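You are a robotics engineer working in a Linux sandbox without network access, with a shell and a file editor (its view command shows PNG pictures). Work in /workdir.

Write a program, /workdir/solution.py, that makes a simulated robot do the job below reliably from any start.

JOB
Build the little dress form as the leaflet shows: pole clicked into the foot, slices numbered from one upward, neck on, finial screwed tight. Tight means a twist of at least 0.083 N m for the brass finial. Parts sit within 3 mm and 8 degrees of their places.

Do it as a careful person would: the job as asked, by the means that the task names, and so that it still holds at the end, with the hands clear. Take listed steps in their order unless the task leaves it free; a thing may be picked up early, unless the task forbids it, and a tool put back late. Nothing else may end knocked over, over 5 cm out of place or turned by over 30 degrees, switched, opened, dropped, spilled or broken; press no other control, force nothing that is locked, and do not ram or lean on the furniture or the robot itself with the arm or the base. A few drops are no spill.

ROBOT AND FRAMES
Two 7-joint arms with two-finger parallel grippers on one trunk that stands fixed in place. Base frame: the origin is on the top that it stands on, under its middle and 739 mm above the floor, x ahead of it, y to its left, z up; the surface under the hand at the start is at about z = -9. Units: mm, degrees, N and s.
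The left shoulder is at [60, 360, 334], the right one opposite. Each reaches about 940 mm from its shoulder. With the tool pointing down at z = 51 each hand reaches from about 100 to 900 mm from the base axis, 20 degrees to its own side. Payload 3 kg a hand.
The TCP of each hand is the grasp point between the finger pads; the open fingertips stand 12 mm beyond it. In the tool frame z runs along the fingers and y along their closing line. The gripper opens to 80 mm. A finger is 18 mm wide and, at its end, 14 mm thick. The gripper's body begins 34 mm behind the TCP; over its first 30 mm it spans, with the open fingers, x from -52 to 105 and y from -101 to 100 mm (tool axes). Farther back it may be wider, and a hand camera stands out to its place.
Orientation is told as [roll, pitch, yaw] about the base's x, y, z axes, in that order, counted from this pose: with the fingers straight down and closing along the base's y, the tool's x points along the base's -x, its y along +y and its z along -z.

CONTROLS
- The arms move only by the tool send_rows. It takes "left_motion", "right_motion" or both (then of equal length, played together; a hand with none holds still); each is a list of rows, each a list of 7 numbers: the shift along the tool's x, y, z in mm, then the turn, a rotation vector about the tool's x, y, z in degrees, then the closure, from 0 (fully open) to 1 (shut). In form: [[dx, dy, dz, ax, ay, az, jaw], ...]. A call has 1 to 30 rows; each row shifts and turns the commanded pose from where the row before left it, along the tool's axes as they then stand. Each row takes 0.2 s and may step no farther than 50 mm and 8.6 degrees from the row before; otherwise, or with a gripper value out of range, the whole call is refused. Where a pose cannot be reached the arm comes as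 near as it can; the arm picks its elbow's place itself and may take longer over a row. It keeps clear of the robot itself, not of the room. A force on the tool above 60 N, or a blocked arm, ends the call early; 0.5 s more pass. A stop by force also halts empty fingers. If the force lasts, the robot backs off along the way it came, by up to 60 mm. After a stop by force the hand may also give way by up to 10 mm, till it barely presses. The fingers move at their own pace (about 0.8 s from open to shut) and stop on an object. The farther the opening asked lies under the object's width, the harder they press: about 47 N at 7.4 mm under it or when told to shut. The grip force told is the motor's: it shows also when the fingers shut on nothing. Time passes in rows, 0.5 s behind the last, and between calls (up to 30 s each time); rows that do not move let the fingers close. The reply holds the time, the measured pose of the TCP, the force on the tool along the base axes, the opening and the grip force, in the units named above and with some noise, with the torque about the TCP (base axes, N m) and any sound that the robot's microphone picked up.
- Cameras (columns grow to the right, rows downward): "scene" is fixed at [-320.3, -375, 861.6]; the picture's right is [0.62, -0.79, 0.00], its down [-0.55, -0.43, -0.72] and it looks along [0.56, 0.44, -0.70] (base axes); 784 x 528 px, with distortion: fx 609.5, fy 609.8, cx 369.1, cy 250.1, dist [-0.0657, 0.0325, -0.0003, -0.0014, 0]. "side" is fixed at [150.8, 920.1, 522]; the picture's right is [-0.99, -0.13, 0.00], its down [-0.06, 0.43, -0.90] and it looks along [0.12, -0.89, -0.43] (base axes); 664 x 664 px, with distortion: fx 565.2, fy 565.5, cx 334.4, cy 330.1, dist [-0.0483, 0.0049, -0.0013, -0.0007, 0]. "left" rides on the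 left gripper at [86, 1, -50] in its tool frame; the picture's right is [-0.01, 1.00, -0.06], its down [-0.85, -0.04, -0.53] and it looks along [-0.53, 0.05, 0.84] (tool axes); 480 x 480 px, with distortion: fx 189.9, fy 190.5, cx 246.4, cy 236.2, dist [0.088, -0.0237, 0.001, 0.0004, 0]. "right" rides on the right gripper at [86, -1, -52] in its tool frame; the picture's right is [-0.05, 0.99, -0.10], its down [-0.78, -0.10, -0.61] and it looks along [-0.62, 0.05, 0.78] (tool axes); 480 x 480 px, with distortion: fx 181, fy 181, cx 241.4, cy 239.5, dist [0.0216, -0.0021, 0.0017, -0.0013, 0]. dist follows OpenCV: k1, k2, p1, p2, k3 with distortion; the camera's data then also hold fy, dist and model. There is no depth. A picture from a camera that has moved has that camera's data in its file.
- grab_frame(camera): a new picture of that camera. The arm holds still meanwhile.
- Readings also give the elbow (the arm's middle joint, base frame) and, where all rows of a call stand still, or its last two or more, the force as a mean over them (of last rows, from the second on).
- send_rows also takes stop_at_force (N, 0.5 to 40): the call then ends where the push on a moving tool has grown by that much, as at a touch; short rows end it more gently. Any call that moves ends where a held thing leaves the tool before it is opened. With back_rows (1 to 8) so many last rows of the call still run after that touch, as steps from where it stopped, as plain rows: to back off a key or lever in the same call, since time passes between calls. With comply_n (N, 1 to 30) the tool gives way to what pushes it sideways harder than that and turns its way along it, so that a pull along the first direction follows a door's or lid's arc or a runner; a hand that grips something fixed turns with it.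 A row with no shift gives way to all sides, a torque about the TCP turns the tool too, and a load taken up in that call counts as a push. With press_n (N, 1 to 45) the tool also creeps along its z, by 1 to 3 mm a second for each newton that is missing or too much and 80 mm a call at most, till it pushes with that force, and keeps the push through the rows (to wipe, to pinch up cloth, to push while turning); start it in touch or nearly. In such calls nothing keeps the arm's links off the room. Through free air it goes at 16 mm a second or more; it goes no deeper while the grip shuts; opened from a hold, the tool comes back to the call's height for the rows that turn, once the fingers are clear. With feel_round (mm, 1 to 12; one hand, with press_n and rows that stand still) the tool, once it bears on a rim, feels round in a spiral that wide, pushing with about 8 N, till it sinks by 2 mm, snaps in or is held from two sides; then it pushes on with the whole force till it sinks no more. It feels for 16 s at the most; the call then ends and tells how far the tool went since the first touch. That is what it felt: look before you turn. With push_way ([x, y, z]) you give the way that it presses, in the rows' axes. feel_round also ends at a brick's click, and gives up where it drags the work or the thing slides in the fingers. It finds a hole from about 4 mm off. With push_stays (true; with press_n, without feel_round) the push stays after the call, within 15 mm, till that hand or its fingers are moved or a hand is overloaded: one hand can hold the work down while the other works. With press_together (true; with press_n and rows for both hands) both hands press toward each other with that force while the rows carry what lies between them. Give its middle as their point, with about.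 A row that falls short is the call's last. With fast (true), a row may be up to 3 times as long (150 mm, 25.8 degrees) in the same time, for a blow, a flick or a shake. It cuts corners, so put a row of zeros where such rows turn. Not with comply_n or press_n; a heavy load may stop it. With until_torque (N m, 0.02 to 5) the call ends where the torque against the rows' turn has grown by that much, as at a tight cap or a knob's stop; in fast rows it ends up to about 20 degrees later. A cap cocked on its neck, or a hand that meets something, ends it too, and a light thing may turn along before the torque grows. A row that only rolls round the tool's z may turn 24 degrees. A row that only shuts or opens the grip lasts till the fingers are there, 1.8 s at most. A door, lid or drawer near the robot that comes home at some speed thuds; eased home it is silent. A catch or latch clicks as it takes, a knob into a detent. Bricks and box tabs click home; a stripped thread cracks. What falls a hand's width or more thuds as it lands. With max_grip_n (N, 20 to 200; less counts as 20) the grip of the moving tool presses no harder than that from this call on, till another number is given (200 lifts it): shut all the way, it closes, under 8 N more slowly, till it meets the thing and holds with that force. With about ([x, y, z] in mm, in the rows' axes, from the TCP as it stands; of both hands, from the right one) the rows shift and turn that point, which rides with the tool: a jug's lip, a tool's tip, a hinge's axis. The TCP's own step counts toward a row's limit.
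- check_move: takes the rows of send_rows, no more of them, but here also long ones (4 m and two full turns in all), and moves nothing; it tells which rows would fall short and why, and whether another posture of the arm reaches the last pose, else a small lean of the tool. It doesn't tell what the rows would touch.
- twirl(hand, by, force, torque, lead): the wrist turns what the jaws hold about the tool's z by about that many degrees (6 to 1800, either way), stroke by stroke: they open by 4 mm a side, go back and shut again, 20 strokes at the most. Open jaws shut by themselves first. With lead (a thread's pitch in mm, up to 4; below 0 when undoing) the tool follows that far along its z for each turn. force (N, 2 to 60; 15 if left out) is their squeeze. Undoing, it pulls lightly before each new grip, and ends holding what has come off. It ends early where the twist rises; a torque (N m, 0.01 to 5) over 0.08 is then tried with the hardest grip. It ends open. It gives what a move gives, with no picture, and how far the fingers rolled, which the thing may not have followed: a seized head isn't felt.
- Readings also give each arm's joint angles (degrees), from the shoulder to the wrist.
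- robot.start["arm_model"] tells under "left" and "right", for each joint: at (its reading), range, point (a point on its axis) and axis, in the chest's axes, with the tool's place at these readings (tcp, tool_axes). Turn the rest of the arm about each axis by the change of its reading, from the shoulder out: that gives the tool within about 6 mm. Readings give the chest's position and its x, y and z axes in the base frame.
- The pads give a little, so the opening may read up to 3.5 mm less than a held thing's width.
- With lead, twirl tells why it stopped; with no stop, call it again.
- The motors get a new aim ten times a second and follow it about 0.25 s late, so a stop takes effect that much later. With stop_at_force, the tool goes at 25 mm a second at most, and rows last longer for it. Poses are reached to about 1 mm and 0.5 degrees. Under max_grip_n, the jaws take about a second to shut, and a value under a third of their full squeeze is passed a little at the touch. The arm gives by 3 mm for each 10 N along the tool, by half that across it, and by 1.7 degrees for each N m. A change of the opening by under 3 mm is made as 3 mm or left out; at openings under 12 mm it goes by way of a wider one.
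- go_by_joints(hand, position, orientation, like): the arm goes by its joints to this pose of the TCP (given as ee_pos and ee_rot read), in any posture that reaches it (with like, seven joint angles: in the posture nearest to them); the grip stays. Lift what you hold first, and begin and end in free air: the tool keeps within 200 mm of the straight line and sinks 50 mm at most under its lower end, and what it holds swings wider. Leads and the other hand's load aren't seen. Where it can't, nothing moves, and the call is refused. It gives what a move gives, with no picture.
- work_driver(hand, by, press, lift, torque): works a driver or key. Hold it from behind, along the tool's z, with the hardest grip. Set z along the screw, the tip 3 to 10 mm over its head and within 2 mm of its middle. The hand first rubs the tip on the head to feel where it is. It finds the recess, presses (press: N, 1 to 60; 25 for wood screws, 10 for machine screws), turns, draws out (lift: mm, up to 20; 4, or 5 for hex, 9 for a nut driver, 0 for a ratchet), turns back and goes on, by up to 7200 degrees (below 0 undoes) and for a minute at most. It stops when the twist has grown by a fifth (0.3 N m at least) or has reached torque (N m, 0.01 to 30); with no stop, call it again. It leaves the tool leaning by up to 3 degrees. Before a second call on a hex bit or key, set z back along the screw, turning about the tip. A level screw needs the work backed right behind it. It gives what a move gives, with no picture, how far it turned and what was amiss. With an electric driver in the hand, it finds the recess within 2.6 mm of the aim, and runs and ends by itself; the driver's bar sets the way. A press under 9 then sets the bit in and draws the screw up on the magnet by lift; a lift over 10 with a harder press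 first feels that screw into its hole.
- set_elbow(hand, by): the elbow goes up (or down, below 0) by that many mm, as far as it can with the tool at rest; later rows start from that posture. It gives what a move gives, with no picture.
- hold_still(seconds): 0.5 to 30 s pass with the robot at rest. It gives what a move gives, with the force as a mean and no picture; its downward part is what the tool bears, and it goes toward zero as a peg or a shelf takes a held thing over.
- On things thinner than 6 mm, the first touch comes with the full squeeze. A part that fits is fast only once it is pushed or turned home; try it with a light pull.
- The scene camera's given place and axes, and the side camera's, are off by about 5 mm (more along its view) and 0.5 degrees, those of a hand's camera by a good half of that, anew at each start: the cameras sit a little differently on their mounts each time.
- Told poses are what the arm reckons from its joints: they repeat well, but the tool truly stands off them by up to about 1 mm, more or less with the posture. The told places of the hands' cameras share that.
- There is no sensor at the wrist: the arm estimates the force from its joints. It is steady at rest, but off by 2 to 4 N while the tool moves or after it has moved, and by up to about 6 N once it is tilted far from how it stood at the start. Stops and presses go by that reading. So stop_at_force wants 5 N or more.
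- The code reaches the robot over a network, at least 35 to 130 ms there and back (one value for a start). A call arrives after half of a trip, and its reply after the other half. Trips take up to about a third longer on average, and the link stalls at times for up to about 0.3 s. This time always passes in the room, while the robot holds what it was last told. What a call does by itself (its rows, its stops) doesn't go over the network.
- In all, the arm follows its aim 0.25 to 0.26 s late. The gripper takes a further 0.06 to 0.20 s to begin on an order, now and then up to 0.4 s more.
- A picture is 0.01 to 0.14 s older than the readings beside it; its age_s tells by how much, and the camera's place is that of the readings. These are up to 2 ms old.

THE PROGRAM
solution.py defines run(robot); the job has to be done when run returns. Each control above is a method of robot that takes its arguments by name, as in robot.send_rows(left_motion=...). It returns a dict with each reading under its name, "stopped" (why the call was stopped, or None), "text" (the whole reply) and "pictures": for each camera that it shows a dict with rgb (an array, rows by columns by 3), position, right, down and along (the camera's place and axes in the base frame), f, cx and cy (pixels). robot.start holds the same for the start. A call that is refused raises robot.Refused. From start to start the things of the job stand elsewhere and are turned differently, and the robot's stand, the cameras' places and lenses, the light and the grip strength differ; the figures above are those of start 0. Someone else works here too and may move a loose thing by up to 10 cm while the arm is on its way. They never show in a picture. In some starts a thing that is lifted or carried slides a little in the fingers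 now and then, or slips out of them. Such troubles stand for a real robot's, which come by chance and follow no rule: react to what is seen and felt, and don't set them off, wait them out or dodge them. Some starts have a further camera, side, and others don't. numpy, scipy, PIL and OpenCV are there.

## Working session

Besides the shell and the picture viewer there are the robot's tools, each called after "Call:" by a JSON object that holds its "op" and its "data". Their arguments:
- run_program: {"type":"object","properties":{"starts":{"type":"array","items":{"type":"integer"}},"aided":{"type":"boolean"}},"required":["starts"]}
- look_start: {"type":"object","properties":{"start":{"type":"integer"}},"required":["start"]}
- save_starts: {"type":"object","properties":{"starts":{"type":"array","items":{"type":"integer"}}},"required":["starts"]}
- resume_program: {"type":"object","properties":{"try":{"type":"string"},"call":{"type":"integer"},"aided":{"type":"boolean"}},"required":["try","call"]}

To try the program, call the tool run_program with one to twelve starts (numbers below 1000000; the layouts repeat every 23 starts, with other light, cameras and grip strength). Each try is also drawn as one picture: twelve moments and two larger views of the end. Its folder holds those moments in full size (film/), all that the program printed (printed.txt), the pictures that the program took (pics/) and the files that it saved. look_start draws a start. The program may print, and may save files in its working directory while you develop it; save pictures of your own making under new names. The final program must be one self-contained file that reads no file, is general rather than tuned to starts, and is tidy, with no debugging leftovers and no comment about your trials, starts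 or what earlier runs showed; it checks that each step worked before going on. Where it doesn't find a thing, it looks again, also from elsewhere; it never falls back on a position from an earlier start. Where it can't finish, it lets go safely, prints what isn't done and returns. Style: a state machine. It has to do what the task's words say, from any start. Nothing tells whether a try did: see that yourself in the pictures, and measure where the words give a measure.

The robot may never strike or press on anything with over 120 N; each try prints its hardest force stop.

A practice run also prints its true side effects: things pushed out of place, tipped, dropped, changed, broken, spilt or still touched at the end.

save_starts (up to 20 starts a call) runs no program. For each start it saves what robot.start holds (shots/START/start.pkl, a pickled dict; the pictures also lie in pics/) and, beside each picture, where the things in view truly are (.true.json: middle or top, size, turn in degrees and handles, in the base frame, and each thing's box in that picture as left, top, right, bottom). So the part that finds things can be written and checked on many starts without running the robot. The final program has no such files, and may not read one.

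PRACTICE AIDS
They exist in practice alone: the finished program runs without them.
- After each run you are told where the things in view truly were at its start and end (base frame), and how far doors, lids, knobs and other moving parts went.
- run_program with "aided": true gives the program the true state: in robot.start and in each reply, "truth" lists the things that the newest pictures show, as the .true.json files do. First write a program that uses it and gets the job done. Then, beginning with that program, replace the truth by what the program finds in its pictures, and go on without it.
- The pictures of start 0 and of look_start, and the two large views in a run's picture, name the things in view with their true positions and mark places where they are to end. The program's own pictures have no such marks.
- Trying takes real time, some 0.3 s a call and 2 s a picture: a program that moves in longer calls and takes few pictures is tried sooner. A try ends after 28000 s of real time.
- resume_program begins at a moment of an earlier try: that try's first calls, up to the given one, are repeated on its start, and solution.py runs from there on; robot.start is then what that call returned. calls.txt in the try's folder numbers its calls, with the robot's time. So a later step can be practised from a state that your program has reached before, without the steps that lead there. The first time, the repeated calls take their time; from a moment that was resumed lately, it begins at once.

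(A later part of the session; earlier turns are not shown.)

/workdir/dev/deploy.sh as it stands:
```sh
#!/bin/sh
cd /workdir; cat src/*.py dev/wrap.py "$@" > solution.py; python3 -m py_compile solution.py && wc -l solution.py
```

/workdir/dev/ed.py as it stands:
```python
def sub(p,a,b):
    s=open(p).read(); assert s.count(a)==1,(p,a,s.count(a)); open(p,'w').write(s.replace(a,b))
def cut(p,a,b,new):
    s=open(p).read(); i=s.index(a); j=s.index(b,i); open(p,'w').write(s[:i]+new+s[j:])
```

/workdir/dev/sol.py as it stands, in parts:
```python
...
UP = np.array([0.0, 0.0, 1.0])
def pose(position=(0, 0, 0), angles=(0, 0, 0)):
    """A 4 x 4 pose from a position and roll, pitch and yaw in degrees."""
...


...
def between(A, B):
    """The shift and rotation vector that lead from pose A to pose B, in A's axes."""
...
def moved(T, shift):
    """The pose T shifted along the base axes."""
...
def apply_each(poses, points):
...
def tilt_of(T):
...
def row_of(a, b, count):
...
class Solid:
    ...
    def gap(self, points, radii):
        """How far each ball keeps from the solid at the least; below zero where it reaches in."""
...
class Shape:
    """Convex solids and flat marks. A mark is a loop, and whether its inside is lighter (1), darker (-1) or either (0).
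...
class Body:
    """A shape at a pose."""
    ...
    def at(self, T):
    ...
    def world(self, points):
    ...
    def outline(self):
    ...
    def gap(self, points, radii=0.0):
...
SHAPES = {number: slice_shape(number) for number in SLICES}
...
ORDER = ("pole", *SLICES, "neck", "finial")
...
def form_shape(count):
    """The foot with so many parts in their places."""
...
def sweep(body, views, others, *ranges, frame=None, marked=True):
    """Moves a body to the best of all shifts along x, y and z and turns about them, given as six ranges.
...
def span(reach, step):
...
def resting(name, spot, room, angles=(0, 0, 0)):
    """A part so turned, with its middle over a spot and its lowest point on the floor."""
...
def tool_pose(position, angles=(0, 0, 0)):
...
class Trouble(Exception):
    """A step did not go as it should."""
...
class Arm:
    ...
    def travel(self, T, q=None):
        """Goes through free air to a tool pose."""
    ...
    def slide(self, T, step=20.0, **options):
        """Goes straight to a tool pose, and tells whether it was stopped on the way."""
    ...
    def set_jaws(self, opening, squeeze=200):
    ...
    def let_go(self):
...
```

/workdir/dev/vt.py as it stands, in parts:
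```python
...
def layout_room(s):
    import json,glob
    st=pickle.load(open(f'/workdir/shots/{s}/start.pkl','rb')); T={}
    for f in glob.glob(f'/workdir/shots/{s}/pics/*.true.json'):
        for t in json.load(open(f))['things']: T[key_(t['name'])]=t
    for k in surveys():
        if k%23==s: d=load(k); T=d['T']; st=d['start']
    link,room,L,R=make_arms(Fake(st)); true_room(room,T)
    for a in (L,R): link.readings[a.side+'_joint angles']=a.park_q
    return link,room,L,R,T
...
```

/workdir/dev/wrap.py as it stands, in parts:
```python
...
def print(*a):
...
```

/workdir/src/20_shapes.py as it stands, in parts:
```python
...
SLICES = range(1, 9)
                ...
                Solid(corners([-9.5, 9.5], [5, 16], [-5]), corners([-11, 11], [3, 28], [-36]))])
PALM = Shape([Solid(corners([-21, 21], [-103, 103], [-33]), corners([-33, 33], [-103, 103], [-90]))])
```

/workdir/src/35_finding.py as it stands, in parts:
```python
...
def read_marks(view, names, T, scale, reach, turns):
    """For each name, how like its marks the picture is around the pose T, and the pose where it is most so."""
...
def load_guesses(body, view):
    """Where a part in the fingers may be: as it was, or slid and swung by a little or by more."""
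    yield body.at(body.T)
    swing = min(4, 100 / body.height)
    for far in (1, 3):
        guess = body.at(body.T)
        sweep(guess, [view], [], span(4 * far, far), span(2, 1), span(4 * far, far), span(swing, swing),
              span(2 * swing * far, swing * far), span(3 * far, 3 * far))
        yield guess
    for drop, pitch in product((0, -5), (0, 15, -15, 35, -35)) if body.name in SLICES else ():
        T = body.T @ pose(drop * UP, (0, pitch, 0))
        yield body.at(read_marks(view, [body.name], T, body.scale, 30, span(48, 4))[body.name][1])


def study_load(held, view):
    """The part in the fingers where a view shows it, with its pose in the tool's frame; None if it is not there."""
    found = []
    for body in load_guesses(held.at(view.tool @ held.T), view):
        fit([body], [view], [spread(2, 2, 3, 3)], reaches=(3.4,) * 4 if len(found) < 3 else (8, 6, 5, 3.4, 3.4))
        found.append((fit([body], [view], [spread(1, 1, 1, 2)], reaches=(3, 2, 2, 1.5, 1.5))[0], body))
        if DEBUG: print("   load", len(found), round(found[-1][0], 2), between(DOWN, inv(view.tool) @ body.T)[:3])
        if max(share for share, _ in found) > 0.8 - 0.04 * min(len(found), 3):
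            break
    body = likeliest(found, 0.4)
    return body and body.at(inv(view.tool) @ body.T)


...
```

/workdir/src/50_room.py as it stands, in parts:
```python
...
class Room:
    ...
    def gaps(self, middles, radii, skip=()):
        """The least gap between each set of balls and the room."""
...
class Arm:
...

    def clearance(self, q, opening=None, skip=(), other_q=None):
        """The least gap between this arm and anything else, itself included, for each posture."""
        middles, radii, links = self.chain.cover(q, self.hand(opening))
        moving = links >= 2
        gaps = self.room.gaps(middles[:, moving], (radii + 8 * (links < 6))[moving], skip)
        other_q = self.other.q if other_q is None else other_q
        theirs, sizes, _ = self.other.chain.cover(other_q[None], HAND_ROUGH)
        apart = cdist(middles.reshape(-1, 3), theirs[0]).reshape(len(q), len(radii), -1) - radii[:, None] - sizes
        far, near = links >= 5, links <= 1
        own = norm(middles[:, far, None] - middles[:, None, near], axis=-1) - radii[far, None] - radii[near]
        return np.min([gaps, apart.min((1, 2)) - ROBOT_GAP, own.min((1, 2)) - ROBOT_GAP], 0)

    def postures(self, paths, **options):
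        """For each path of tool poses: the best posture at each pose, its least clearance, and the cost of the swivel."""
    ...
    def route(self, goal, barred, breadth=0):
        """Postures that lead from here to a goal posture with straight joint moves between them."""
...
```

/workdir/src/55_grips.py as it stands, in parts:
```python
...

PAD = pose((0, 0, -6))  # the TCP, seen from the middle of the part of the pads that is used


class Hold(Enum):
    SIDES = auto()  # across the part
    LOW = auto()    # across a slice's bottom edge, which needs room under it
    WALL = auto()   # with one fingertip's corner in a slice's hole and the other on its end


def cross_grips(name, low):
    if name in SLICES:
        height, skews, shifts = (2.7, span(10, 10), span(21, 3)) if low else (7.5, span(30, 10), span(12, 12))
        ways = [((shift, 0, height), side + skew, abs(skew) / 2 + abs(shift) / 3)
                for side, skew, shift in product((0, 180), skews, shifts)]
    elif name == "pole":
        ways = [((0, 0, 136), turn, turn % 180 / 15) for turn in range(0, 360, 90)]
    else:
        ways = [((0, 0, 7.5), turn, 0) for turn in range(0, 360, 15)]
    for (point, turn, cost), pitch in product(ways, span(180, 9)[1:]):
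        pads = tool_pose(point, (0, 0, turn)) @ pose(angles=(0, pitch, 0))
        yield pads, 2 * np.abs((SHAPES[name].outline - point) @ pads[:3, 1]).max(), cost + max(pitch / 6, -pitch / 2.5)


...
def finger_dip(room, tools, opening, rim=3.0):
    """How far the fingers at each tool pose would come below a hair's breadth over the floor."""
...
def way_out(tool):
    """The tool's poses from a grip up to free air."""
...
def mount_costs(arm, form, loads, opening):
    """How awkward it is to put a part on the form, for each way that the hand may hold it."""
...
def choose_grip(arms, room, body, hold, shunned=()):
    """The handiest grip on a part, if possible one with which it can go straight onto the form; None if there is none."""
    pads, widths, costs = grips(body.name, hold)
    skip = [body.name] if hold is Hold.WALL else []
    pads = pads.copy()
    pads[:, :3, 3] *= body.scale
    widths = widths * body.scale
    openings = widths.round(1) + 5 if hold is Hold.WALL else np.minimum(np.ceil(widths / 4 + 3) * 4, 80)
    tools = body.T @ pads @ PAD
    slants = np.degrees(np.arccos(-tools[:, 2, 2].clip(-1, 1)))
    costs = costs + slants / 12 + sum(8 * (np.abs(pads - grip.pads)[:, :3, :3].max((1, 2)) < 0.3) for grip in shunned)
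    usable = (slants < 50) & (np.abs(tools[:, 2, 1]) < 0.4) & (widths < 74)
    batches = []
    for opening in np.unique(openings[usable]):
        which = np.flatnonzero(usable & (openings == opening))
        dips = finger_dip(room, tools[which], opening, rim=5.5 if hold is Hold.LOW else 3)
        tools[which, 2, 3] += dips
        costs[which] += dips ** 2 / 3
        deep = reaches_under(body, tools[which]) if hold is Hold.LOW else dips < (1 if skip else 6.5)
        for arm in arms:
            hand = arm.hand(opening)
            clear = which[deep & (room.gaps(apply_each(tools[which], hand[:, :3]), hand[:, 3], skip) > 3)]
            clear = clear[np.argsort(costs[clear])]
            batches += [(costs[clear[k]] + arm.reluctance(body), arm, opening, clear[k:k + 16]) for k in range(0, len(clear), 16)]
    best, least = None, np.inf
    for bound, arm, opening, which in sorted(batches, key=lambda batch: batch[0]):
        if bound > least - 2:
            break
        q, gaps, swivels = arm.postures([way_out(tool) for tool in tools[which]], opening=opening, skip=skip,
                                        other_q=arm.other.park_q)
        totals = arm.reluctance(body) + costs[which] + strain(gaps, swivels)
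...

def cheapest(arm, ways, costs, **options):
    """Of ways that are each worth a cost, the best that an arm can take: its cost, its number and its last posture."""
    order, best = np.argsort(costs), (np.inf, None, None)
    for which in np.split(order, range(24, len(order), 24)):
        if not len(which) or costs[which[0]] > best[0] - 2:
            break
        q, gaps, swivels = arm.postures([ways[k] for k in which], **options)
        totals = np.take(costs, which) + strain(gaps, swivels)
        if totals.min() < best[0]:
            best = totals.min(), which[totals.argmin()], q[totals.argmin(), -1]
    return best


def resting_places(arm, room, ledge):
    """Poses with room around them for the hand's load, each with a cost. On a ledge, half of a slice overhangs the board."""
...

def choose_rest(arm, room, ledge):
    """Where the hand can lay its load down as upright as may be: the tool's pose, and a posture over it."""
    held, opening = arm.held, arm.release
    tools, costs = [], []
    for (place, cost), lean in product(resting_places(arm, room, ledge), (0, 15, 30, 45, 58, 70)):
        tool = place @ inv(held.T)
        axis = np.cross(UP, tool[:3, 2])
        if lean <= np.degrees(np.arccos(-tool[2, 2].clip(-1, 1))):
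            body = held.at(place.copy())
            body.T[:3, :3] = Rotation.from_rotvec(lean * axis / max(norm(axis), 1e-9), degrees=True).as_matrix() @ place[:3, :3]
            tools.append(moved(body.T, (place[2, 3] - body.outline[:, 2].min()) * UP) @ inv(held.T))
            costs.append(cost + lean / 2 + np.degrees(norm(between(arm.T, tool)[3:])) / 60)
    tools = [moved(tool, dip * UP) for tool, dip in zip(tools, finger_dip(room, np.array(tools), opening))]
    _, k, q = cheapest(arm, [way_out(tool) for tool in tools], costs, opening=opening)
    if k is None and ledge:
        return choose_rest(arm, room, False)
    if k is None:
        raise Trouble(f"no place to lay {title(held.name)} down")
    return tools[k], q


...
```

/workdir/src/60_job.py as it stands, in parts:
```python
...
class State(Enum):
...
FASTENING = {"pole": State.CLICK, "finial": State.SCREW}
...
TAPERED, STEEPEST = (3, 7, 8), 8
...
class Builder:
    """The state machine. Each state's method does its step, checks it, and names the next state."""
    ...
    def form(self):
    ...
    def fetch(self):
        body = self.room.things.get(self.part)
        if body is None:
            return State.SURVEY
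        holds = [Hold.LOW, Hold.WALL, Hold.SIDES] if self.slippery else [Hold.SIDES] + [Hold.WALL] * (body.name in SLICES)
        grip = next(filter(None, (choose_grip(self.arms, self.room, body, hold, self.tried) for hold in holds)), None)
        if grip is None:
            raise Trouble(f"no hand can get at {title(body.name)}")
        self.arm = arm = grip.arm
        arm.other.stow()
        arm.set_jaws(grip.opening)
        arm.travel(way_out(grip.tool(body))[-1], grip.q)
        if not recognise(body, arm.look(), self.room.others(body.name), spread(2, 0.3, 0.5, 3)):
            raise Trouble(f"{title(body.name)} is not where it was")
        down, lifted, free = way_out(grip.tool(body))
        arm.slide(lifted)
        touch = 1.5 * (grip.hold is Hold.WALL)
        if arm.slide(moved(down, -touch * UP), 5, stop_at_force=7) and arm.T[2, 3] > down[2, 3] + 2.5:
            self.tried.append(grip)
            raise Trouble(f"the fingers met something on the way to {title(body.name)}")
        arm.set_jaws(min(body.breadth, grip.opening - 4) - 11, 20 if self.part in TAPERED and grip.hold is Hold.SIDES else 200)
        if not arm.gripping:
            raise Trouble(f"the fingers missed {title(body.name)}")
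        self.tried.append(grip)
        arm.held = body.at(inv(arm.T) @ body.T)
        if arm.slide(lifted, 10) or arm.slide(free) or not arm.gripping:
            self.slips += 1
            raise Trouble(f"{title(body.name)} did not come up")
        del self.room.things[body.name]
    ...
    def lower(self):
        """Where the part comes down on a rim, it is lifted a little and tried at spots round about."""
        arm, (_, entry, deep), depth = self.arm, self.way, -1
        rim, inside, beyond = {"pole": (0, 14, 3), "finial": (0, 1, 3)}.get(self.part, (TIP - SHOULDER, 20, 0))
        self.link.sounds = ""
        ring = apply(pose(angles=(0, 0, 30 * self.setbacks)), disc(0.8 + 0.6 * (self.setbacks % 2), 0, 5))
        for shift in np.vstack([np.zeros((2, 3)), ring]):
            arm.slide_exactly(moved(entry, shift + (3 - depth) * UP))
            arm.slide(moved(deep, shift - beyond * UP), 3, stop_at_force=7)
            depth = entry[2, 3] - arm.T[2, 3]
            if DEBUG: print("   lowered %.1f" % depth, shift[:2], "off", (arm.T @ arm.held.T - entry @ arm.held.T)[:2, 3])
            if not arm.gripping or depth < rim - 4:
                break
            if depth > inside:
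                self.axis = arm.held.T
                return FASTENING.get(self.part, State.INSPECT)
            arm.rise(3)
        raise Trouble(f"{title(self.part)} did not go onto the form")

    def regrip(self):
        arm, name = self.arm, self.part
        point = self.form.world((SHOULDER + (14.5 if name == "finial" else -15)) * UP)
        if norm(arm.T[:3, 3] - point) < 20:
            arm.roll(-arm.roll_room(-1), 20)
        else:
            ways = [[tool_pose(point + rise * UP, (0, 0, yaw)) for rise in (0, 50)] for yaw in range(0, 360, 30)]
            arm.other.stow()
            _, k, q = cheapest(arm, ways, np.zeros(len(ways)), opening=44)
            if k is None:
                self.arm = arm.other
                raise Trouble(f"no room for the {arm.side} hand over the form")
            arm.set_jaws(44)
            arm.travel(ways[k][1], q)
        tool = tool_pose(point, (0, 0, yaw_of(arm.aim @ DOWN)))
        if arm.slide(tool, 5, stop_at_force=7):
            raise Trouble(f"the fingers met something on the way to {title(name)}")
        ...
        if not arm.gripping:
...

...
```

Call:
{"op": "run_program", "data": {"starts": [24,41,15,16], "aided": true}}

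```text
start 24: the program ran to its end; ended at 43 s after 27 calls; force stops 0; side effects: none; picture: runs/036_start24/film.png
truly, at the start (base frame, mm): iron foot middle [322.0, -90.0, 33.0], turned 19.0 degrees; number one slice middle [373.0, -372.0, 12.0], turned 34.0 degrees; number two slice middle [281.0, 117.0, 12.0], turned -58.0 degrees; number three slice middle [202.0, -127.0, 10.0], turned -173.0 degrees; number four slice middle [504.0, 198.0, 11.0], turned -157.0 degrees; number five slice middle [451.0, -1.0, 12.0], turned -89.0 degrees; number six slice middle [377.0, -226.0, 12.0], turned -91.0 degrees; number seven slice middle [419.0, 97.0, 12.0], turned -74.0 degrees; number eight slice middle [486.0, -329.0, 12.0], turned 93.0 degrees; wooden neck middle [422.0, 211.0, 13.0], turned 35.0 degrees; flat pole middle [464.0, -181.0, 97.0], turned -87.0 degrees; brass finial middle [206.0, 213.0, 19.0], turned 128.0 degrees; leaflet middle [627.0, -161.0, 131.0], turned -87.0 degrees; blue work board middle [364.0, -78.0, 14.0], turned -87.0 degrees
truly, at the end (base frame, mm): iron foot middle [322.0, -90.0, 33.0], turned 19.0 degrees; number one slice middle [373.0, -372.0, 12.0], turned 34.0 degrees; number two slice middle [281.0, 117.0, 12.0], turned -58.0 degrees; number three slice middle [202.0, -127.0, 10.0], turned -173.0 degrees; number four slice middle [504.0, 198.0, 11.0], turned -157.0 degrees; number five slice middle [451.0, -1.0, 12.0], turned -89.0 degrees; number six slice middle [377.0, -226.0, 12.0], turned -91.0 degrees; number seven slice middle [419.0, 97.0, 12.0], turned -74.0 degrees; number eight slice middle [486.0, -329.0, 12.0], turned 93.0 degrees; wooden neck middle [422.0, 211.0, 13.0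], turned 35.0 degrees; flat pole middle [464.0, -181.0, 97.0], turned -87.0 degrees; brass finial middle [206.0, 213.0, 19.0], turned 128.0 degrees; blue work board middle [364.0, -78.0, 14.0], turned -87.0 degrees; leaflet middle [627.0, -161.0, 131.0], turned -87.0 degrees
Err 11 [-0.45 -0.   -0.13] [1.09 0.63 0.78] [array([1.67, 0.94, 1.01]), array([  0.68,   0.82, -13.09])]

start 41: the program ran to its end; ended at 43 s after 27 calls; force stops 0; side effects: none; picture: runs/036_start41/film.png
truly, at the start (base frame, mm): iron foot middle [331.0, 14.0, 31.0], turned -114.0 degrees; number one slice middle [284.0, -158.0, 10.0], turned -104.0 degrees; number two slice middle [257.0, 183.0, 10.0], turned 86.0 degrees; number three slice middle [104.0, -51.0, 4.0], turned -142.0 degrees; number four slice middle [507.0, 298.0, 10.0], turned 65.0 degrees; number five slice middle [432.0, -34.0, 10.0], turned 3.0 degrees; number six slice middle [439.0, 70.0, 10.0], turned 109.0 degrees; number seven slice middle [203.0, -320.0, 10.0], turned -89.0 degrees; number eight slice middle [371.0, -257.0, 10.0], turned -55.0 degrees; wooden neck middle [390.0, 321.0, 11.0], turned 98.0 degrees; flat pole middle [397.0, -125.0, 94.0], turned 76.0 degrees; brass finial middle [306.0, 331.0, 17.0], turned 9.0 degrees; leaflet middle [595.0, -76.0, 129.0], turned -105.0 degrees; orange t-shirt middle [426.0, 516.0, 27.0], its own corners (two of the hem, then the upper outer ends) [[430.0, 480.0, 3.0], [440.0, 505.0, -3.0], [522.0, 552.0, -3.0], [320.0, 513.0, -3.0]], the middle of its top edge [418.0, 563.0, -2.0], 21% lying open; blue work board middle [332.0, 3.0, 11.0], turned -104.0 degrees
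truly, at the end (base frame, mm): iron foot middle [331.0, 14.0, 31.0], turned -114.0 degrees; number one slice middle [284.0, -158.0, 10.0], turned -104.0 degrees; number two slice middle [257.0, 183.0, 10.0], turned 86.0 degrees; number three slice middle [104.0, -51.0, 4.0], turned -142.0 degrees; number four slice middle [507.0, 298.0, 10.0], turned 65.0 degrees; number five slice middle [432.0, -34.0, 10.0], turned 3.0 degrees; number six slice middle [439.0, 70.0, 10.0], turned 109.0 degrees; number seven slice middle [203.0, -320.0, 10.0], turned -89.0 degrees; number eight slice middle [371.0, -257.0, 10.0], turned -55.0 degrees; wooden neck middle [390.0, 321.0, 11.0], turned 98.0 degrees; flat pole middle [397.0, -125.0, 94.0], turned 76.0 degrees; brass finial middle [306.0, 331.0, 17.0], turned 9.0 degrees; blue work board middle [332.0, 3.0, 11.0], turned -104.0 degrees; leaflet middle [595.0, -76.0, 129.0], turned -105.0 degrees
Err 11 [ 0.12 -0.22  0.06] [0.76 0.86 0.55] [array([1.78, 3.59, 4.98]), array([ 3.29,  0.06, -5.41])]

start 15: the program ran to its end; ended at 42 s after 27 calls; force stops 0; side effects: none; picture: runs/036_start15/film.png
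truly, at the start (base frame, mm): iron foot middle [354.0, -55.0, 24.0], turned -75.0 degrees; number one slice middle [356.0, -398.0, 2.0], turned -96.0 degrees; number two slice middle [368.0, 94.0, 4.0], turned 142.0 degrees; number three slice middle [252.0, 103.0, 4.0], turned -177.0 degrees; number four slice middle [325.0, 291.0, 4.0], turned 125.0 degrees; number five slice middle [474.0, -54.0, 4.0], turned 52.0 degrees; number six slice middle [248.0, -155.0, 4.0], turned 134.0 degrees; number seven slice middle [389.0, -157.0, 4.0], turned -1.0 degrees; number eight slice middle [496.0, -328.0, 4.0], turned -81.0 degrees; wooden neck middle [242.0, 257.0, 5.0], turned 116.0 degrees; flat pole middle [466.0, -138.0, 86.0], turned 95.0 degrees; brass finial middle [440.0, 295.0, 11.0], turned -153.0 degrees; leaflet middle [630.0, -18.0, 123.0], turned -86.0 degrees; blue work board middle [366.0, -39.0, 5.0], turned -86.0 degrees; orange t-shirt middle [294.0, 479.0, 21.0], its own corners (two of the hem, then the upper outer ends) [[310.0, 445.0, -3.0], [311.0, 473.0, -8.0], [374.0, 542.0, -9.0], [195.0, 443.0, -8.0]], the middle of its top edge [272.0, 521.0, -8.0], 21% lying open
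truly, at the end (base frame, mm): iron foot middle [354.0, -55.0, 24.0], turned -75.0 degrees; number one slice middle [356.0, -398.0, 2.0], turned -96.0 degrees; number two slice middle [368.0, 94.0, 4.0], turned 142.0 degrees; number three slice middle [252.0, 103.0, 4.0], turned -177.0 degrees; number four slice middle [325.0, 291.0, 4.0], turned 125.0 degrees; number five slice middle [474.0, -54.0, 4.0], turned 52.0 degrees; number six slice middle [248.0, -155.0, 4.0], turned 134.0 degrees; number seven slice middle [389.0, -157.0, 4.0], turned -1.0 degrees; number eight slice middle [496.0, -328.0, 4.0], turned -81.0 degrees; wooden neck middle [242.0, 257.0, 5.0], turned 116.0 degrees; flat pole middle [466.0, -138.0, 86.0], turned 95.0 degrees; brass finial middle [440.0, 295.0, 11.0], turned -153.0 degrees; blue work board middle [366.0, -39.0, 5.0], turned -86.0 degrees; leaflet middle [630.0, -18.0, 123.0], turned -86.0 degrees
Err 11 [ 0.12  0.1  -0.06] [0.63 0.49 0.54] [array([1.84, 1.06, 4.88]), array([-2.2 ,  0.12,  1.21])]

start 16: the program ran to its end; ended at 45 s after 27 calls; force stops 0; side effects: none; picture: runs/036_start16/film.png
truly, at the start (base frame, mm): iron foot middle [319.0, -82.0, 26.0], turned -96.0 degrees; number one slice middle [409.0, -375.0, 7.0], turned -40.0 degrees; number two slice middle [263.0, 154.0, 7.0], turned -37.0 degrees; number three slice middle [438.0, -11.0, 7.0], turned 113.0 degrees; number four slice middle [228.0, 221.0, 7.0], turned 18.0 degrees; number five slice middle [436.0, 121.0, 7.0], turned -78.0 degrees; number six slice middle [207.0, -143.0, 7.0], turned 48.0 degrees; number seven slice middle [314.0, -207.0, 7.0], turned 106.0 degrees; number eight slice middle [291.0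, -425.0, 5.0], turned 48.0 degrees; wooden neck middle [479.0, 163.0, 8.0], turned 50.0 degrees; flat pole middle [389.0, -196.0, 86.0], turned 82.0 degrees; brass finial middle [389.0, 266.0, 8.0], turned 177.0 degrees; leaflet middle [589.0, -78.0, 126.0], turned -96.0 degrees; blue work board middle [316.0, -83.0, 8.0], turned -98.0 degrees
truly, at the end (base frame, mm): iron foot middle [319.0, -82.0, 26.0], turned -96.0 degrees; number one slice middle [409.0, -375.0, 7.0], turned -40.0 degrees; number two slice middle [263.0, 154.0, 7.0], turned -37.0 degrees; number three slice middle [438.0, -11.0, 7.0], turned 113.0 degrees; number four slice middle [228.0, 221.0, 7.0], turned 18.0 degrees; number five slice middle [436.0, 121.0, 7.0], turned -78.0 degrees; number six slice middle [207.0, -143.0, 7.0], turned 48.0 degrees; number seven slice middle [314.0, -207.0, 7.0], turned 106.0 degrees; number eight slice middle [291.0, -425.0, 5.0], turned 48.0 degrees; wooden neck middle [479.0, 163.0, 8.0], turned 50.0 degrees; flat pole middle [389.0, -196.0, 86.0], turned 82.0 degrees; brass finial middle [389.0, 266.0, 8.0], turned 177.0 degrees; blue work board middle [316.0, -83.0, 8.0], turned -98.0 degrees; leaflet middle [589.0, -78.0, 126.0], turned -96.0 degrees
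Err 11 [-0.2  -0.14  0.31] [0.82 1.29 0.98] [array([-0.69,  0.95,  1.98]), array([-0.11,  0.64,  7.33])]
```

```bash
cd /workdir && python3 - <<'E'
exec(open('dev/ed.py').read())
G='src/55_grips.py'
cut(G,'def choose_rest(','    if k is None and ledge:','''def choose_rest(arm, room, ledge):
    """Where the hand can lay its load down as upright as may be: the tool's pose, and a posture over it.

    A part that is held the wrong way up is let go on its edge, leaning so that it topples onto its underside.
    """
    held, opening = arm.held, arm.release
    tools, costs = [], []
    for (place, cost), lean in product(resting_places(arm, room, ledge), (0, 15, 30, 45, 58, 70)):
        tool = place @ inv(held.T)
        axis = np.cross(UP, tool[:3, 2])
        if lean <= np.degrees(np.arccos(-tool[2, 2].clip(-1, 1))):
            body = held.at(place.copy())
            body.T[:3, :3] = Rotation.from_rotvec(lean * axis / max(norm(axis), 1e-9), degrees=True).as_matrix() @ place[:3, :3]
            tool = moved(body.T, (place[2, 3] - body.outline[:, 2].min()) * UP) @ inv(held.T)
            for drop in (0, 10, 22, 36, 52) if tilt_of(tool) > 40 else (0,):
                tools.append(moved(tool, drop * UP))
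                costs.append(cost + lean / 2 + drop / 2 + np.degrees(norm(between(arm.T, tool)[3:])) / 60)
    tools = [moved(tool, dip * UP) for tool, dip in zip(tools, finger_dip(room, np.array(tools), opening))]
    _, k, q = cheapest(arm, [way_out(tool) for tool in tools], costs, opening)
''')
cut(G,'def cheapest(','        q, gaps, swivels = arm.postures([ways[k] for k in which]','''def cheapest(arm, ways, costs, opening):
    """Of ways that are each worth a cost, the best that an arm can take: its cost, its number and its last posture."""
    order, best = np.argsort(costs), (np.inf, None, None)
    order = order[arm.hand_gaps(np.array(ways)[order, 0], opening) > 3]
    for which in np.split(order, range(24, len(order), 24)):
        if not len(which) or costs[which[0]] > best[0] - 2:
            break
''')
sub(G,'arm.postures([ways[k] for k in which], **options)','arm.postures([ways[k] for k in which], opening=opening)')
sub(G,'''            hand = arm.hand(opening)
            clear = which[deep & (room.gaps(apply_each(tools[which], hand[:, :3]), hand[:, 3], skip) > 3)]
''','''            clear = which[deep & (arm.hand_gaps(tools[which], opening, skip) > 3)]
''')
sub('src/50_room.py','    def clearance(','''    def hand_gaps(self, tools, opening, skip=()):
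        """The least gap between the bare hand and the room, for each tool pose."""
        hand = self.hand(opening)
        return self.room.gaps(apply_each(tools, hand[:, :3]), hand[:, 3], skip)

    def clearance(''')
sub('src/60_job.py','np.zeros(len(ways)), opening=44)','np.zeros(len(ways)), 44)')
E
cat > dev/right.py <<'E'
# ./py layouts...  : put a part down fallen at random spots, plan grip + rest
for s in map(int,sys.argv[1:]):
    link,room,L,R,T=layout_room(s); rng=np.random.default_rng(s); base=dict(room.things); out=[]
    for name,ang in ((1,(180,0)),(4,(180,0)),(7,(180,0)),(8,(180,0)),('neck',(180,0)),('neck',(95,0)),('finial',(0,116)),('pole',(90,0))):
        c=ORDER.index(name); room.things={k:b for k,b in base.items() if k not in ORDER[:c+1]}
        f=room.things.pop('foot',None) or room.things['form']; room.things['form']=Body('form',form_shape(c),f.T,f.scale)
        for _ in range(200):
            u=rng.uniform(0,.7); b=resting(name,base[name].T[:3,3]*(1-u)+f.T[:3,3]*u+rng.normal(0,40,3),room,(*ang,rng.uniform(0,360)))
            pts=np.vstack([b.outline,row_of(b.T[:3,3],b.world(b.shape.height*UP),12)])
            if min(o.gap(pts).min() for o in room.things.values())>4: break
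        room.things[name]=b; t=time.time()
        for a in (L,R): a.held=None; link.readings[a.side+'_joint angles']=a.park_q
        g=choose_grip((L,R),room,b,Hold.SIDES)
        if g is None: out.append(f'{name}{ang[0]}: NO GRIP'); continue
        a=g.arm; tool=g.tool(b); a.held=b.at(inv(tool)@b.T); del room.things[name]; link.readings[a.side+'_width']=g.opening-14; link.readings[a.side+'_joint angles']=g.q
        rel=np.degrees(np.arccos(-a.held.T[2,2]))*np.sign(a.held.T[0,2])
        if np.isfinite(mount_costs(a,room.things['form'],[a.held],a.release)): out.append(f'{name}{ang[0]}: rel {rel:.0f} mount'); continue
        try:
            tool,q=choose_rest(a,room,False); B=a.held.at(tool@a.held.T); n=len(a.route(q,[]))
            out.append(f'{name}: rel {rel:.0f} lean {np.degrees(np.arccos(B.T[2,2])):.0f} drop {B.outline[:,2].min()-room.board[2,3]:.0f} n{n} {time.time()-t:.0f}s')
        except Trouble as e: out.append(f'{name}: rel {rel:.0f} FAIL {str(e)[:8]}')
    print(s,' | '.join(out))
E
(./py 0 1 2 < dev/right.py >/tmp/a & sleep 1;./py 3 4 5 < dev/right.py >/tmp/b; wait); cat /tmp/a /tmp/b
```

```text
0 1: rel 171 FAIL no place | 4: rel 171 FAIL no place | 7: rel 153 lean 70 drop 10 n2 6s | 8: rel 171 FAIL no place | neck: rel 153 lean 70 drop 36 n3 8s | neck95: rel 63 mount | finial: rel 99 lean 45 drop 0 n1 19s | pole90: NO GRIP
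1 1: rel 171 FAIL no place | 4: rel 171 FAIL no place | 7: rel 171 FAIL no place | 8: rel -135 lean 70 drop 36 n1 5s | neck: rel 153 lean 70 drop 36 n2 6s | neck95: rel 63 mount | finial: rel 90 lean 30 drop 10 n1 17s | pole90: NO GRIP
2 1: rel 171 FAIL no place | 4: rel 180 FAIL no place | 7: rel 171 FAIL no place | 8: rel 171 FAIL no place | neck: rel 153 lean 70 drop 36 n2 5s | neck95: rel 72 mount | finial: rel 99 lean 45 drop 0 n2 16s | pole90: rel 72 mount
3 1: rel 162 FAIL no clear | 4: rel 153 lean 70 drop 22 n2 7s | 7: rel 171 FAIL no place | 8: rel 171 FAIL no place | neck: rel 153 lean 70 drop 36 n2 7s | neck95: rel 72 mount | finial: rel 144 lean 70 drop 22 n2 18s | pole90: NO GRIP
4 1: rel 171 FAIL no place | 4: rel 171 FAIL no place | 7: rel 171 FAIL no place | 8: rel 171 FAIL no place | neck: rel 153 lean 70 drop 36 n2 6s | neck95: rel 72 mount | finial: rel 99 lean 45 drop 0 n1 17s | pole: rel 90 lean 0 drop 4 n2 0s
5 1: rel 180 FAIL no place | 4: rel 153 lean 70 drop 22 n2 7s | 7180: NO GRIP | 8: rel 171 FAIL no place | neck: rel 153 lean 70 drop 36 n2 7s | neck95: rel 72 mount | finial: rel 90 lean 30 drop 10 n1 18s | pole90: NO GRIP
```

```bash
cd /workdir && python3 - <<'E'
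exec(open('dev/ed.py').read())
G='src/55_grips.py'
sub(G,'''ways = [((0, 0, 136), turn, turn % 180 / 15) for turn in range(0, 360, 90)]''','''ways = [((0, 0, 136 - lower), turn, turn % 180 / 15 + lower / 9) for turn in range(0, 360, 90) for lower in range(0, 60, 18)]''')
sub(G,'''    for (point, turn, cost), pitch in product(ways, span(180, 9)[1:]):
        pads = tool_pose(point, (0, 0, turn)) @ pose(angles=(0, pitch, 0))
        yield pads, 2 * np.abs((SHAPES[name].outline - point) @ pads[:3, 1]).max(), cost + max(pitch / 6, -pitch / 2.5)
''','''    for (point, turn, cost), pitch in product(ways, span(162, 9)):
        pads = tool_pose(point, (0, 0, turn)) @ pose(angles=(0, pitch, 0))
        cost += np.interp(pitch, [-162, -135, -60, 0, 60, 135, 162], [110, 70, 24, 0, 10, 55, 90])
        yield pads, 2 * np.abs((SHAPES[name].outline - point) @ pads[:3, 1]).max(), cost
''')
E
(./py 0 1 2 < dev/right.py >/tmp/a & sleep 1;./py 3 4 5 < dev/right.py >/tmp/b; wait); cat /tmp/a /tmp/b
```

```text
0 1: rel -135 lean 70 drop 36 n1 6s | 4: rel -135 lean 70 drop 52 n1 5s | 7: rel -135 lean 70 drop 36 n1 5s | 8: rel 153 lean 70 drop 10 n3 6s | neck: rel -135 FAIL no place | neck95: rel 63 mount | finial: rel 90 lean 30 drop 10 n2 19s | pole90: NO GRIP
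1 1: rel -135 lean 70 drop 36 n2 6s | 4: rel -135 lean 70 drop 36 n2 5s | 7: rel -135 lean 70 drop 36 n2 6s | 8: rel -135 lean 70 drop 36 n1 4s | neck: rel -135 FAIL no place | neck95: rel 63 mount | finial: rel 90 lean 30 drop 10 n1 18s | pole90: rel 72 mount
2 1: rel -135 lean 70 drop 52 n1 7s | 4: rel -135 lean 70 drop 52 n1 6s | 7: rel 153 lean 70 drop 10 n2 7s | 8: rel -135 lean 70 drop 36 n1 7s | neck: rel -135 FAIL no place | neck95: rel 72 mount | finial: rel 99 lean 45 drop 0 n2 16s | pole90: rel 72 mount
3 1: rel -135 lean 70 drop 36 n3 7s | 4: rel -135 lean 70 drop 36 n3 6s | 7: rel -135 lean 70 drop 36 n3 7s | 8: rel -135 lean 70 drop 36 n1 6s | neck: rel -135 FAIL no place | neck95: rel 63 mount | finial: rel -108 lean 58 drop 36 n1 17s | pole90: NO GRIP
4 1: rel -135 lean 70 drop 36 n1 6s | 4: rel -135 lean 70 drop 52 n1 6s | 7: rel -135 lean 70 drop 36 n1 5s | 8: rel -135 lean 70 drop 36 n1 6s | neck: rel -135 FAIL no place | neck95: rel 72 mount | finial: rel 99 lean 45 drop 0 n1 18s | pole: rel 90 lean 0 drop 4 n2 1s
5 1: rel -144 lean 70 drop 52 n1 5s | 4: rel -135 lean 70 drop 52 n2 7s | 7180: NO GRIP | 8: rel -135 lean 70 drop 36 n2 7s | neck: rel -135 FAIL no place | neck95: rel 72 mount | finial: rel 90 lean 30 drop 10 n1 17s | pole90: rel 63 mount
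```

```bash
cd /workdir && python3 - <<'E'
exec(open('dev/ed.py').read())
G='src/55_grips.py'
sub(G,'[-162, -135, -60, 0, 60, 135, 162], [110, 70, 24, 0, 10, 55, 90]','[-162, -135, -60, 0, 60, 153, 162], [140, 90, 24, 0, 10, 70, 100]')
sub(G,'(0, 10, 22, 36, 52) if','(0, 8, 16, 26, 38, 52, 70) if')
sub(G,'(0, 15, 30, 45, 58, 70)','(0, 15, 28, 38, 48, 60, 70)')
E
sed "s/for name,ang in .*/for name,ang in [('pole',(90,0))]*6:/; s/out.append(f'{name}{ang\[0\]}: NO GRIP')/out.append(f'NO GRIP {b.T[:3,3].round()} {b.T[:2,2]} '+str(sorted([(round(o.gap(b.world(118*UP)[None])[0]),str(k)) for k,o in room.things.items() if k!=name])[:2]))/" dev/right.py > /tmp/r.py; (./py 0 1 2 < /tmp/r.py >/tmp/a & sleep 1;./py 3 4 5 < /tmp/r.py >/tmp/b; wait); cat /tmp/a /tmp/b;  (./py 0 1 < dev/right.py >/tmp/a & sleep 1;./py 3 4 < dev/right.py >/tmp/b; wait); cat /tmp/a /tmp/b
```

```text
0 NO GRIP [ 290. -190.    2.] [0.47 0.88] [(7, 'holder'), (39, 'form')] | NO GRIP [ 391. -219.    2.] [0.25 0.97] [(31, 'leaflet'), (40, 'holder')] | pole: rel 72 lean 0 drop 4 n1 1s | NO GRIP [ 297. -175.    2.] [0.44 0.9 ] [(23, 'holder'), (29, 'form')] | NO GRIP [ 391. -142.    2.] [0.32 0.95] [(35, '5'), (37, 'leaflet')] | pole: rel 72 lean 0 drop 4 n1 1s
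1 pole90: rel -63 mount | pole90: rel 72 mount | pole90: rel 72 mount | pole: rel 81 lean 15 drop 4 n2 0s | pole: rel 90 lean 15 drop 4 n2 0s | NO GRIP [ 420. -173.   10.] [-0.99  0.15] [(15, 'form'), (55, '3')]
2 pole90: rel -63 mount | pole90: rel 72 mount | pole90: rel 72 mount | NO GRIP [ 439. -252.    4.] [0.19 0.98] [(23, 'holder'), (55, 'leaflet')] | pole90: rel -63 mount | NO GRIP [ 497. -229.    4.] [-0.97  0.25] [(19, '2'), (26, 'holder')]
3 NO GRIP [456.  96.   6.] [-0.78 -0.63] [(30, '5'), (35, 'form')] | NO GRIP [506.  19.   6.] [-0.43  0.9 ] [(33, 'form'), (68, 'leaflet')] | pole90: rel -54 mount | NO GRIP [445. 183.   6.] [-0.22 -0.98] [(13, 'form'), (43, 'holder')] | pole90: rel -45 mount | pole90: rel -45 mount
4 NO GRIP [320. -80.   7.] [0.76 0.65] [(13, '3'), (25, 'form')] | pole: rel 90 lean 0 drop 4 n2 0s | pole90: rel 72 mount | NO GRIP [383.  69.   7.] [ 0.23 -0.97] [(12, '3'), (39, 'form')] | pole90: rel 72 mount | NO GRIP [411.  -1.   7.] [-0.09 -1.  ] [(27, 'holder'), (36, '1')]
5 pole90: rel 63 mount | NO GRIP [376.  15.   4.] [-0.12 -0.99] [(30, 'holder'), (35, '1')] | pole: rel 126 lean 38 drop 11 n2 0s | pole90: rel 72 mount | NO GRIP [ 332. -101.    4.] [0.47 0.89] [(30, 'form'), (37, '4')] | pole90: rel 63 mount
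0 1: rel 153 lean 70 drop 8 n2 6s | 4: rel 153 lean 70 drop 16 n2 5s | 7: rel 153 lean 70 drop 8 n2 5s | 8: rel 153 lean 70 drop 8 n2 6s | neck: rel 153 lean 70 drop 38 n3 7s | neck95: rel 63 mount | finial: rel 90 lean 38 drop -0 n2 17s | pole90: NO GRIP
1 1: rel 153 lean 70 drop 8 n3 6s | 4: rel 153 lean 70 drop 8 n2 5s | 7: rel 153 lean 70 drop 8 n2 5s | 8: rel -135 lean 70 drop 26 n1 5s | neck: rel 153 lean 70 drop 38 n2 5s | neck95: rel 63 mount | finial: rel 90 lean 38 drop 0 n1 16s | pole90: rel 72 mount
3 1: rel 153 lean 70 drop 8 n2 6s | 4: rel 153 lean 70 drop 16 n2 6s | 7: rel 153 lean 70 drop 8 n2 6s | 8: rel 153 lean 70 drop 8 n2 6s | neck: rel 153 lean 70 drop 38 n2 6s | neck95: rel 63 mount | finial: rel 135 lean 70 drop 16 n2 16s | pole90: NO GRIP
4 1: rel 153 lean 70 drop 8 n2 6s | 4: rel 153 lean 70 drop 26 n2 6s | 7: rel 153 lean 70 drop 8 n3 8s | 8: rel 153 lean 70 drop 8 n2 6s | neck: rel 153 lean 70 drop 38 n1 5s | neck95: rel 72 mount | finial: rel 99 lean 48 drop 0 n1 16s | pole: rel 90 lean 0 drop 4 n2 0s
```

```bash
cd /workdir && python3 - <<'E'
exec(open('dev/ed.py').read())
G='src/55_grips.py'; F='src/35_finding.py'; J='src/60_job.py'
sub(G,'for lower in range(0, 60, 18)]','for lower in range(0, 97, 12)]')
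cut(F,'    for drop, pitch in product((0, -5)','def study_load(','''    guess, turns = body.at(body.T), span(84, 12)
    swung = [body.at(view.tool @ pose(6 * UP, (0, turn, 0)) @ inv(view.tool @ pose(6 * UP)) @ body.T) for turn in turns]
    yield from sorted(swung, key=lambda guess: -sweep(guess, [view], [], span(6, 2), [0], span(6, 2), [0], span(6, swing), [0],
                                                      frame=view.tool))[:3]
    for drop, pitch in product((0, -5), (0, 15, -15, 35, -35)) if body.name in SLICES else ():
        T = body.T @ pose(drop * UP, (0, pitch, 0))
        yield body.at(read_marks(view, [body.name], T, body.scale, 30, span(48, 4))[body.name][1])


''')
sub(F,'    guess, turns = body.at(body.T), span(84, 12)\n    swung = [body.at(view.tool @ pose(6 * UP, (0, turn, 0)) @ inv(view.tool @ pose(6 * UP)) @ body.T) for turn in turns]','    pads = view.tool @ inv(PAD)\n    swung = [body.at(pads @ pose(angles=(0, turn, 0)) @ inv(pads) @ body.T) for turn in span(84, 12)]')
sub(F,'frame=view.tool))[:3]','frame=pads))[:3]')
sub(G,'PAD = pose((0, 0, -6))  # the TCP, seen from the middle of the part of the pads that is used\n\n\n','')
sub('src/20_shapes.py','PALM = Shape(','PAD = pose((0, 0, -6))  # the TCP, seen from the middle of the part of the pads that is used\nPALM = Shape(')
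sub(J,'''                return FASTENING.get(self.part, State.INSPECT)
''','''                aslant = self.part == "pole" and (tilt_of(arm.T) > 12 or arm.held.T[2, 3] < 135 * arm.held.scale)
                return State.REGRIP if aslant else FASTENING.get(self.part, State.INSPECT)
''')
sub(J,'''        if norm(arm.T[:3, 3] - point) < 20:
''','''        if arm.held:
            arm.let_go()
            arm.slide(arm.aim @ pose(-30 * UP))
        if norm(arm.T[:3, 3] - point) < 20 and tilt_of(arm.T) < 6:
''')
E
(./py 0 1 2 < /tmp/r.py >/tmp/a & sleep 1;./py 3 4 5 < /tmp/r.py >/tmp/b; wait); cat /tmp/a /tmp/b | sed 's/\[[^]]*\]//g'; cat > dev/drop1.py <<'E'
# drops each listed part once on its way to the form
_line=Builder.line_up; _done=set()
def line_up(self):
    arm=self.arm
    if not _done: _done.add(np.random.default_rng(int(abs(self.link.robot.start['left_ee_pos'][0]*10))+SEED))
    rng=[r for r in _done if not isinstance(r,(str,int))][0]
    if self.part in DROP and self.part not in _done:
        _done.add(self.part); s=rng.uniform(0,.6); d=(self.form.T-arm.T)[:3,3]*[s,s,0]
        T=moved(arm.aim,d+[0,0,rng.uniform(40,130)])
        q,g,_=arm.postures([[T]])
        if g[0]>3: arm.travel(T)
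        arm.set_jaws(min(80,arm.width+6)); print('Dropped',self.part)
        raise Trouble('dropped')
    return _line(self)
Builder.line_up=line_up
SEED=0; DROP=('pole',1,2,3,4,5,6,7,'neck','finial')
E
dev/deploy.sh dev/drop1.py
```

```text
0 NO GRIP    | NO GRIP    | pole90: rel -54 mount | NO GRIP    | NO GRIP    | pole90: rel 63 mount
1 pole90: rel 72 mount | pole90: rel 72 mount | pole90: rel 72 mount | pole: rel 90 lean 15 drop 4 n2 1s | pole90: rel 72 mount | NO GRIP   
2 pole90: rel -72 mount | pole90: rel 72 mount | pole90: rel 72 mount | NO GRIP    | pole90: rel -63 mount | pole90: rel 72 mount
3 NO GRIP    | NO GRIP    | pole90: rel -54 mount | NO GRIP    | pole90: rel -45 mount | pole90: rel -45 mount
4 NO GRIP    | pole: rel 81 lean 0 drop 4 n2 1s | pole90: rel 72 mount | NO GRIP    | pole90: rel 72 mount | pole90: rel 72 mount
5 pole90: rel 63 mount | pole90: rel 72 mount | pole: rel 81 lean 15 drop 3 n2 1s | pole90: rel 72 mount | pole: rel 90 lean 15 drop 11 n2 1s | pole90: rel 63 mount
1981 solution.py
```

```bash
cd /workdir && python3 - <<'E'
exec(open('dev/ed.py').read())
G='src/55_grips.py'; J='src/60_job.py'
sub(G,'''    LOW = auto()    #''','''    SNUG = auto()   # across it, with the fingers barely open because there is little room beside it
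    LOW = auto()    #''')
sub(G,'''    openings = widths.round(1) + 5 if hold is Hold.WALL else''','''    openings = widths.round(1) + 5 if hold in (Hold.WALL, Hold.SNUG) else''')
sub(J,'''        holds = [Hold.LOW, Hold.WALL, Hold.SIDES] if self.slippery else [Hold.SIDES] + [Hold.WALL] * (body.name in SLICES)
''','''        holds = [Hold.LOW, Hold.WALL] * self.slippery + [Hold.SIDES, Hold.SNUG] + [Hold.WALL] * (body.name in SLICES)
''')
sub(J,'self.part in TAPERED and grip.hold is Hold.SIDES else','self.part in TAPERED and grip.hold in (Hold.SIDES, Hold.SNUG) else')
E
sed -i 's/g=choose_grip((L,R),room,b,Hold.SIDES)/g=choose_grip((L,R),room,b,Hold.SIDES) or choose_grip((L,R),room,b,Hold.SNUG)/' /tmp/r.py dev/right.py; (./py 0 1 2 < /tmp/r.py >/tmp/a & sleep 1;./py 3 4 5 < /tmp/r.py >/tmp/b; wait); cat /tmp/a /tmp/b | grep -o "NO GRIP" | wc -l; dev/deploy.sh dev/drop1.py
```

```text
11
1982 solution.py
```

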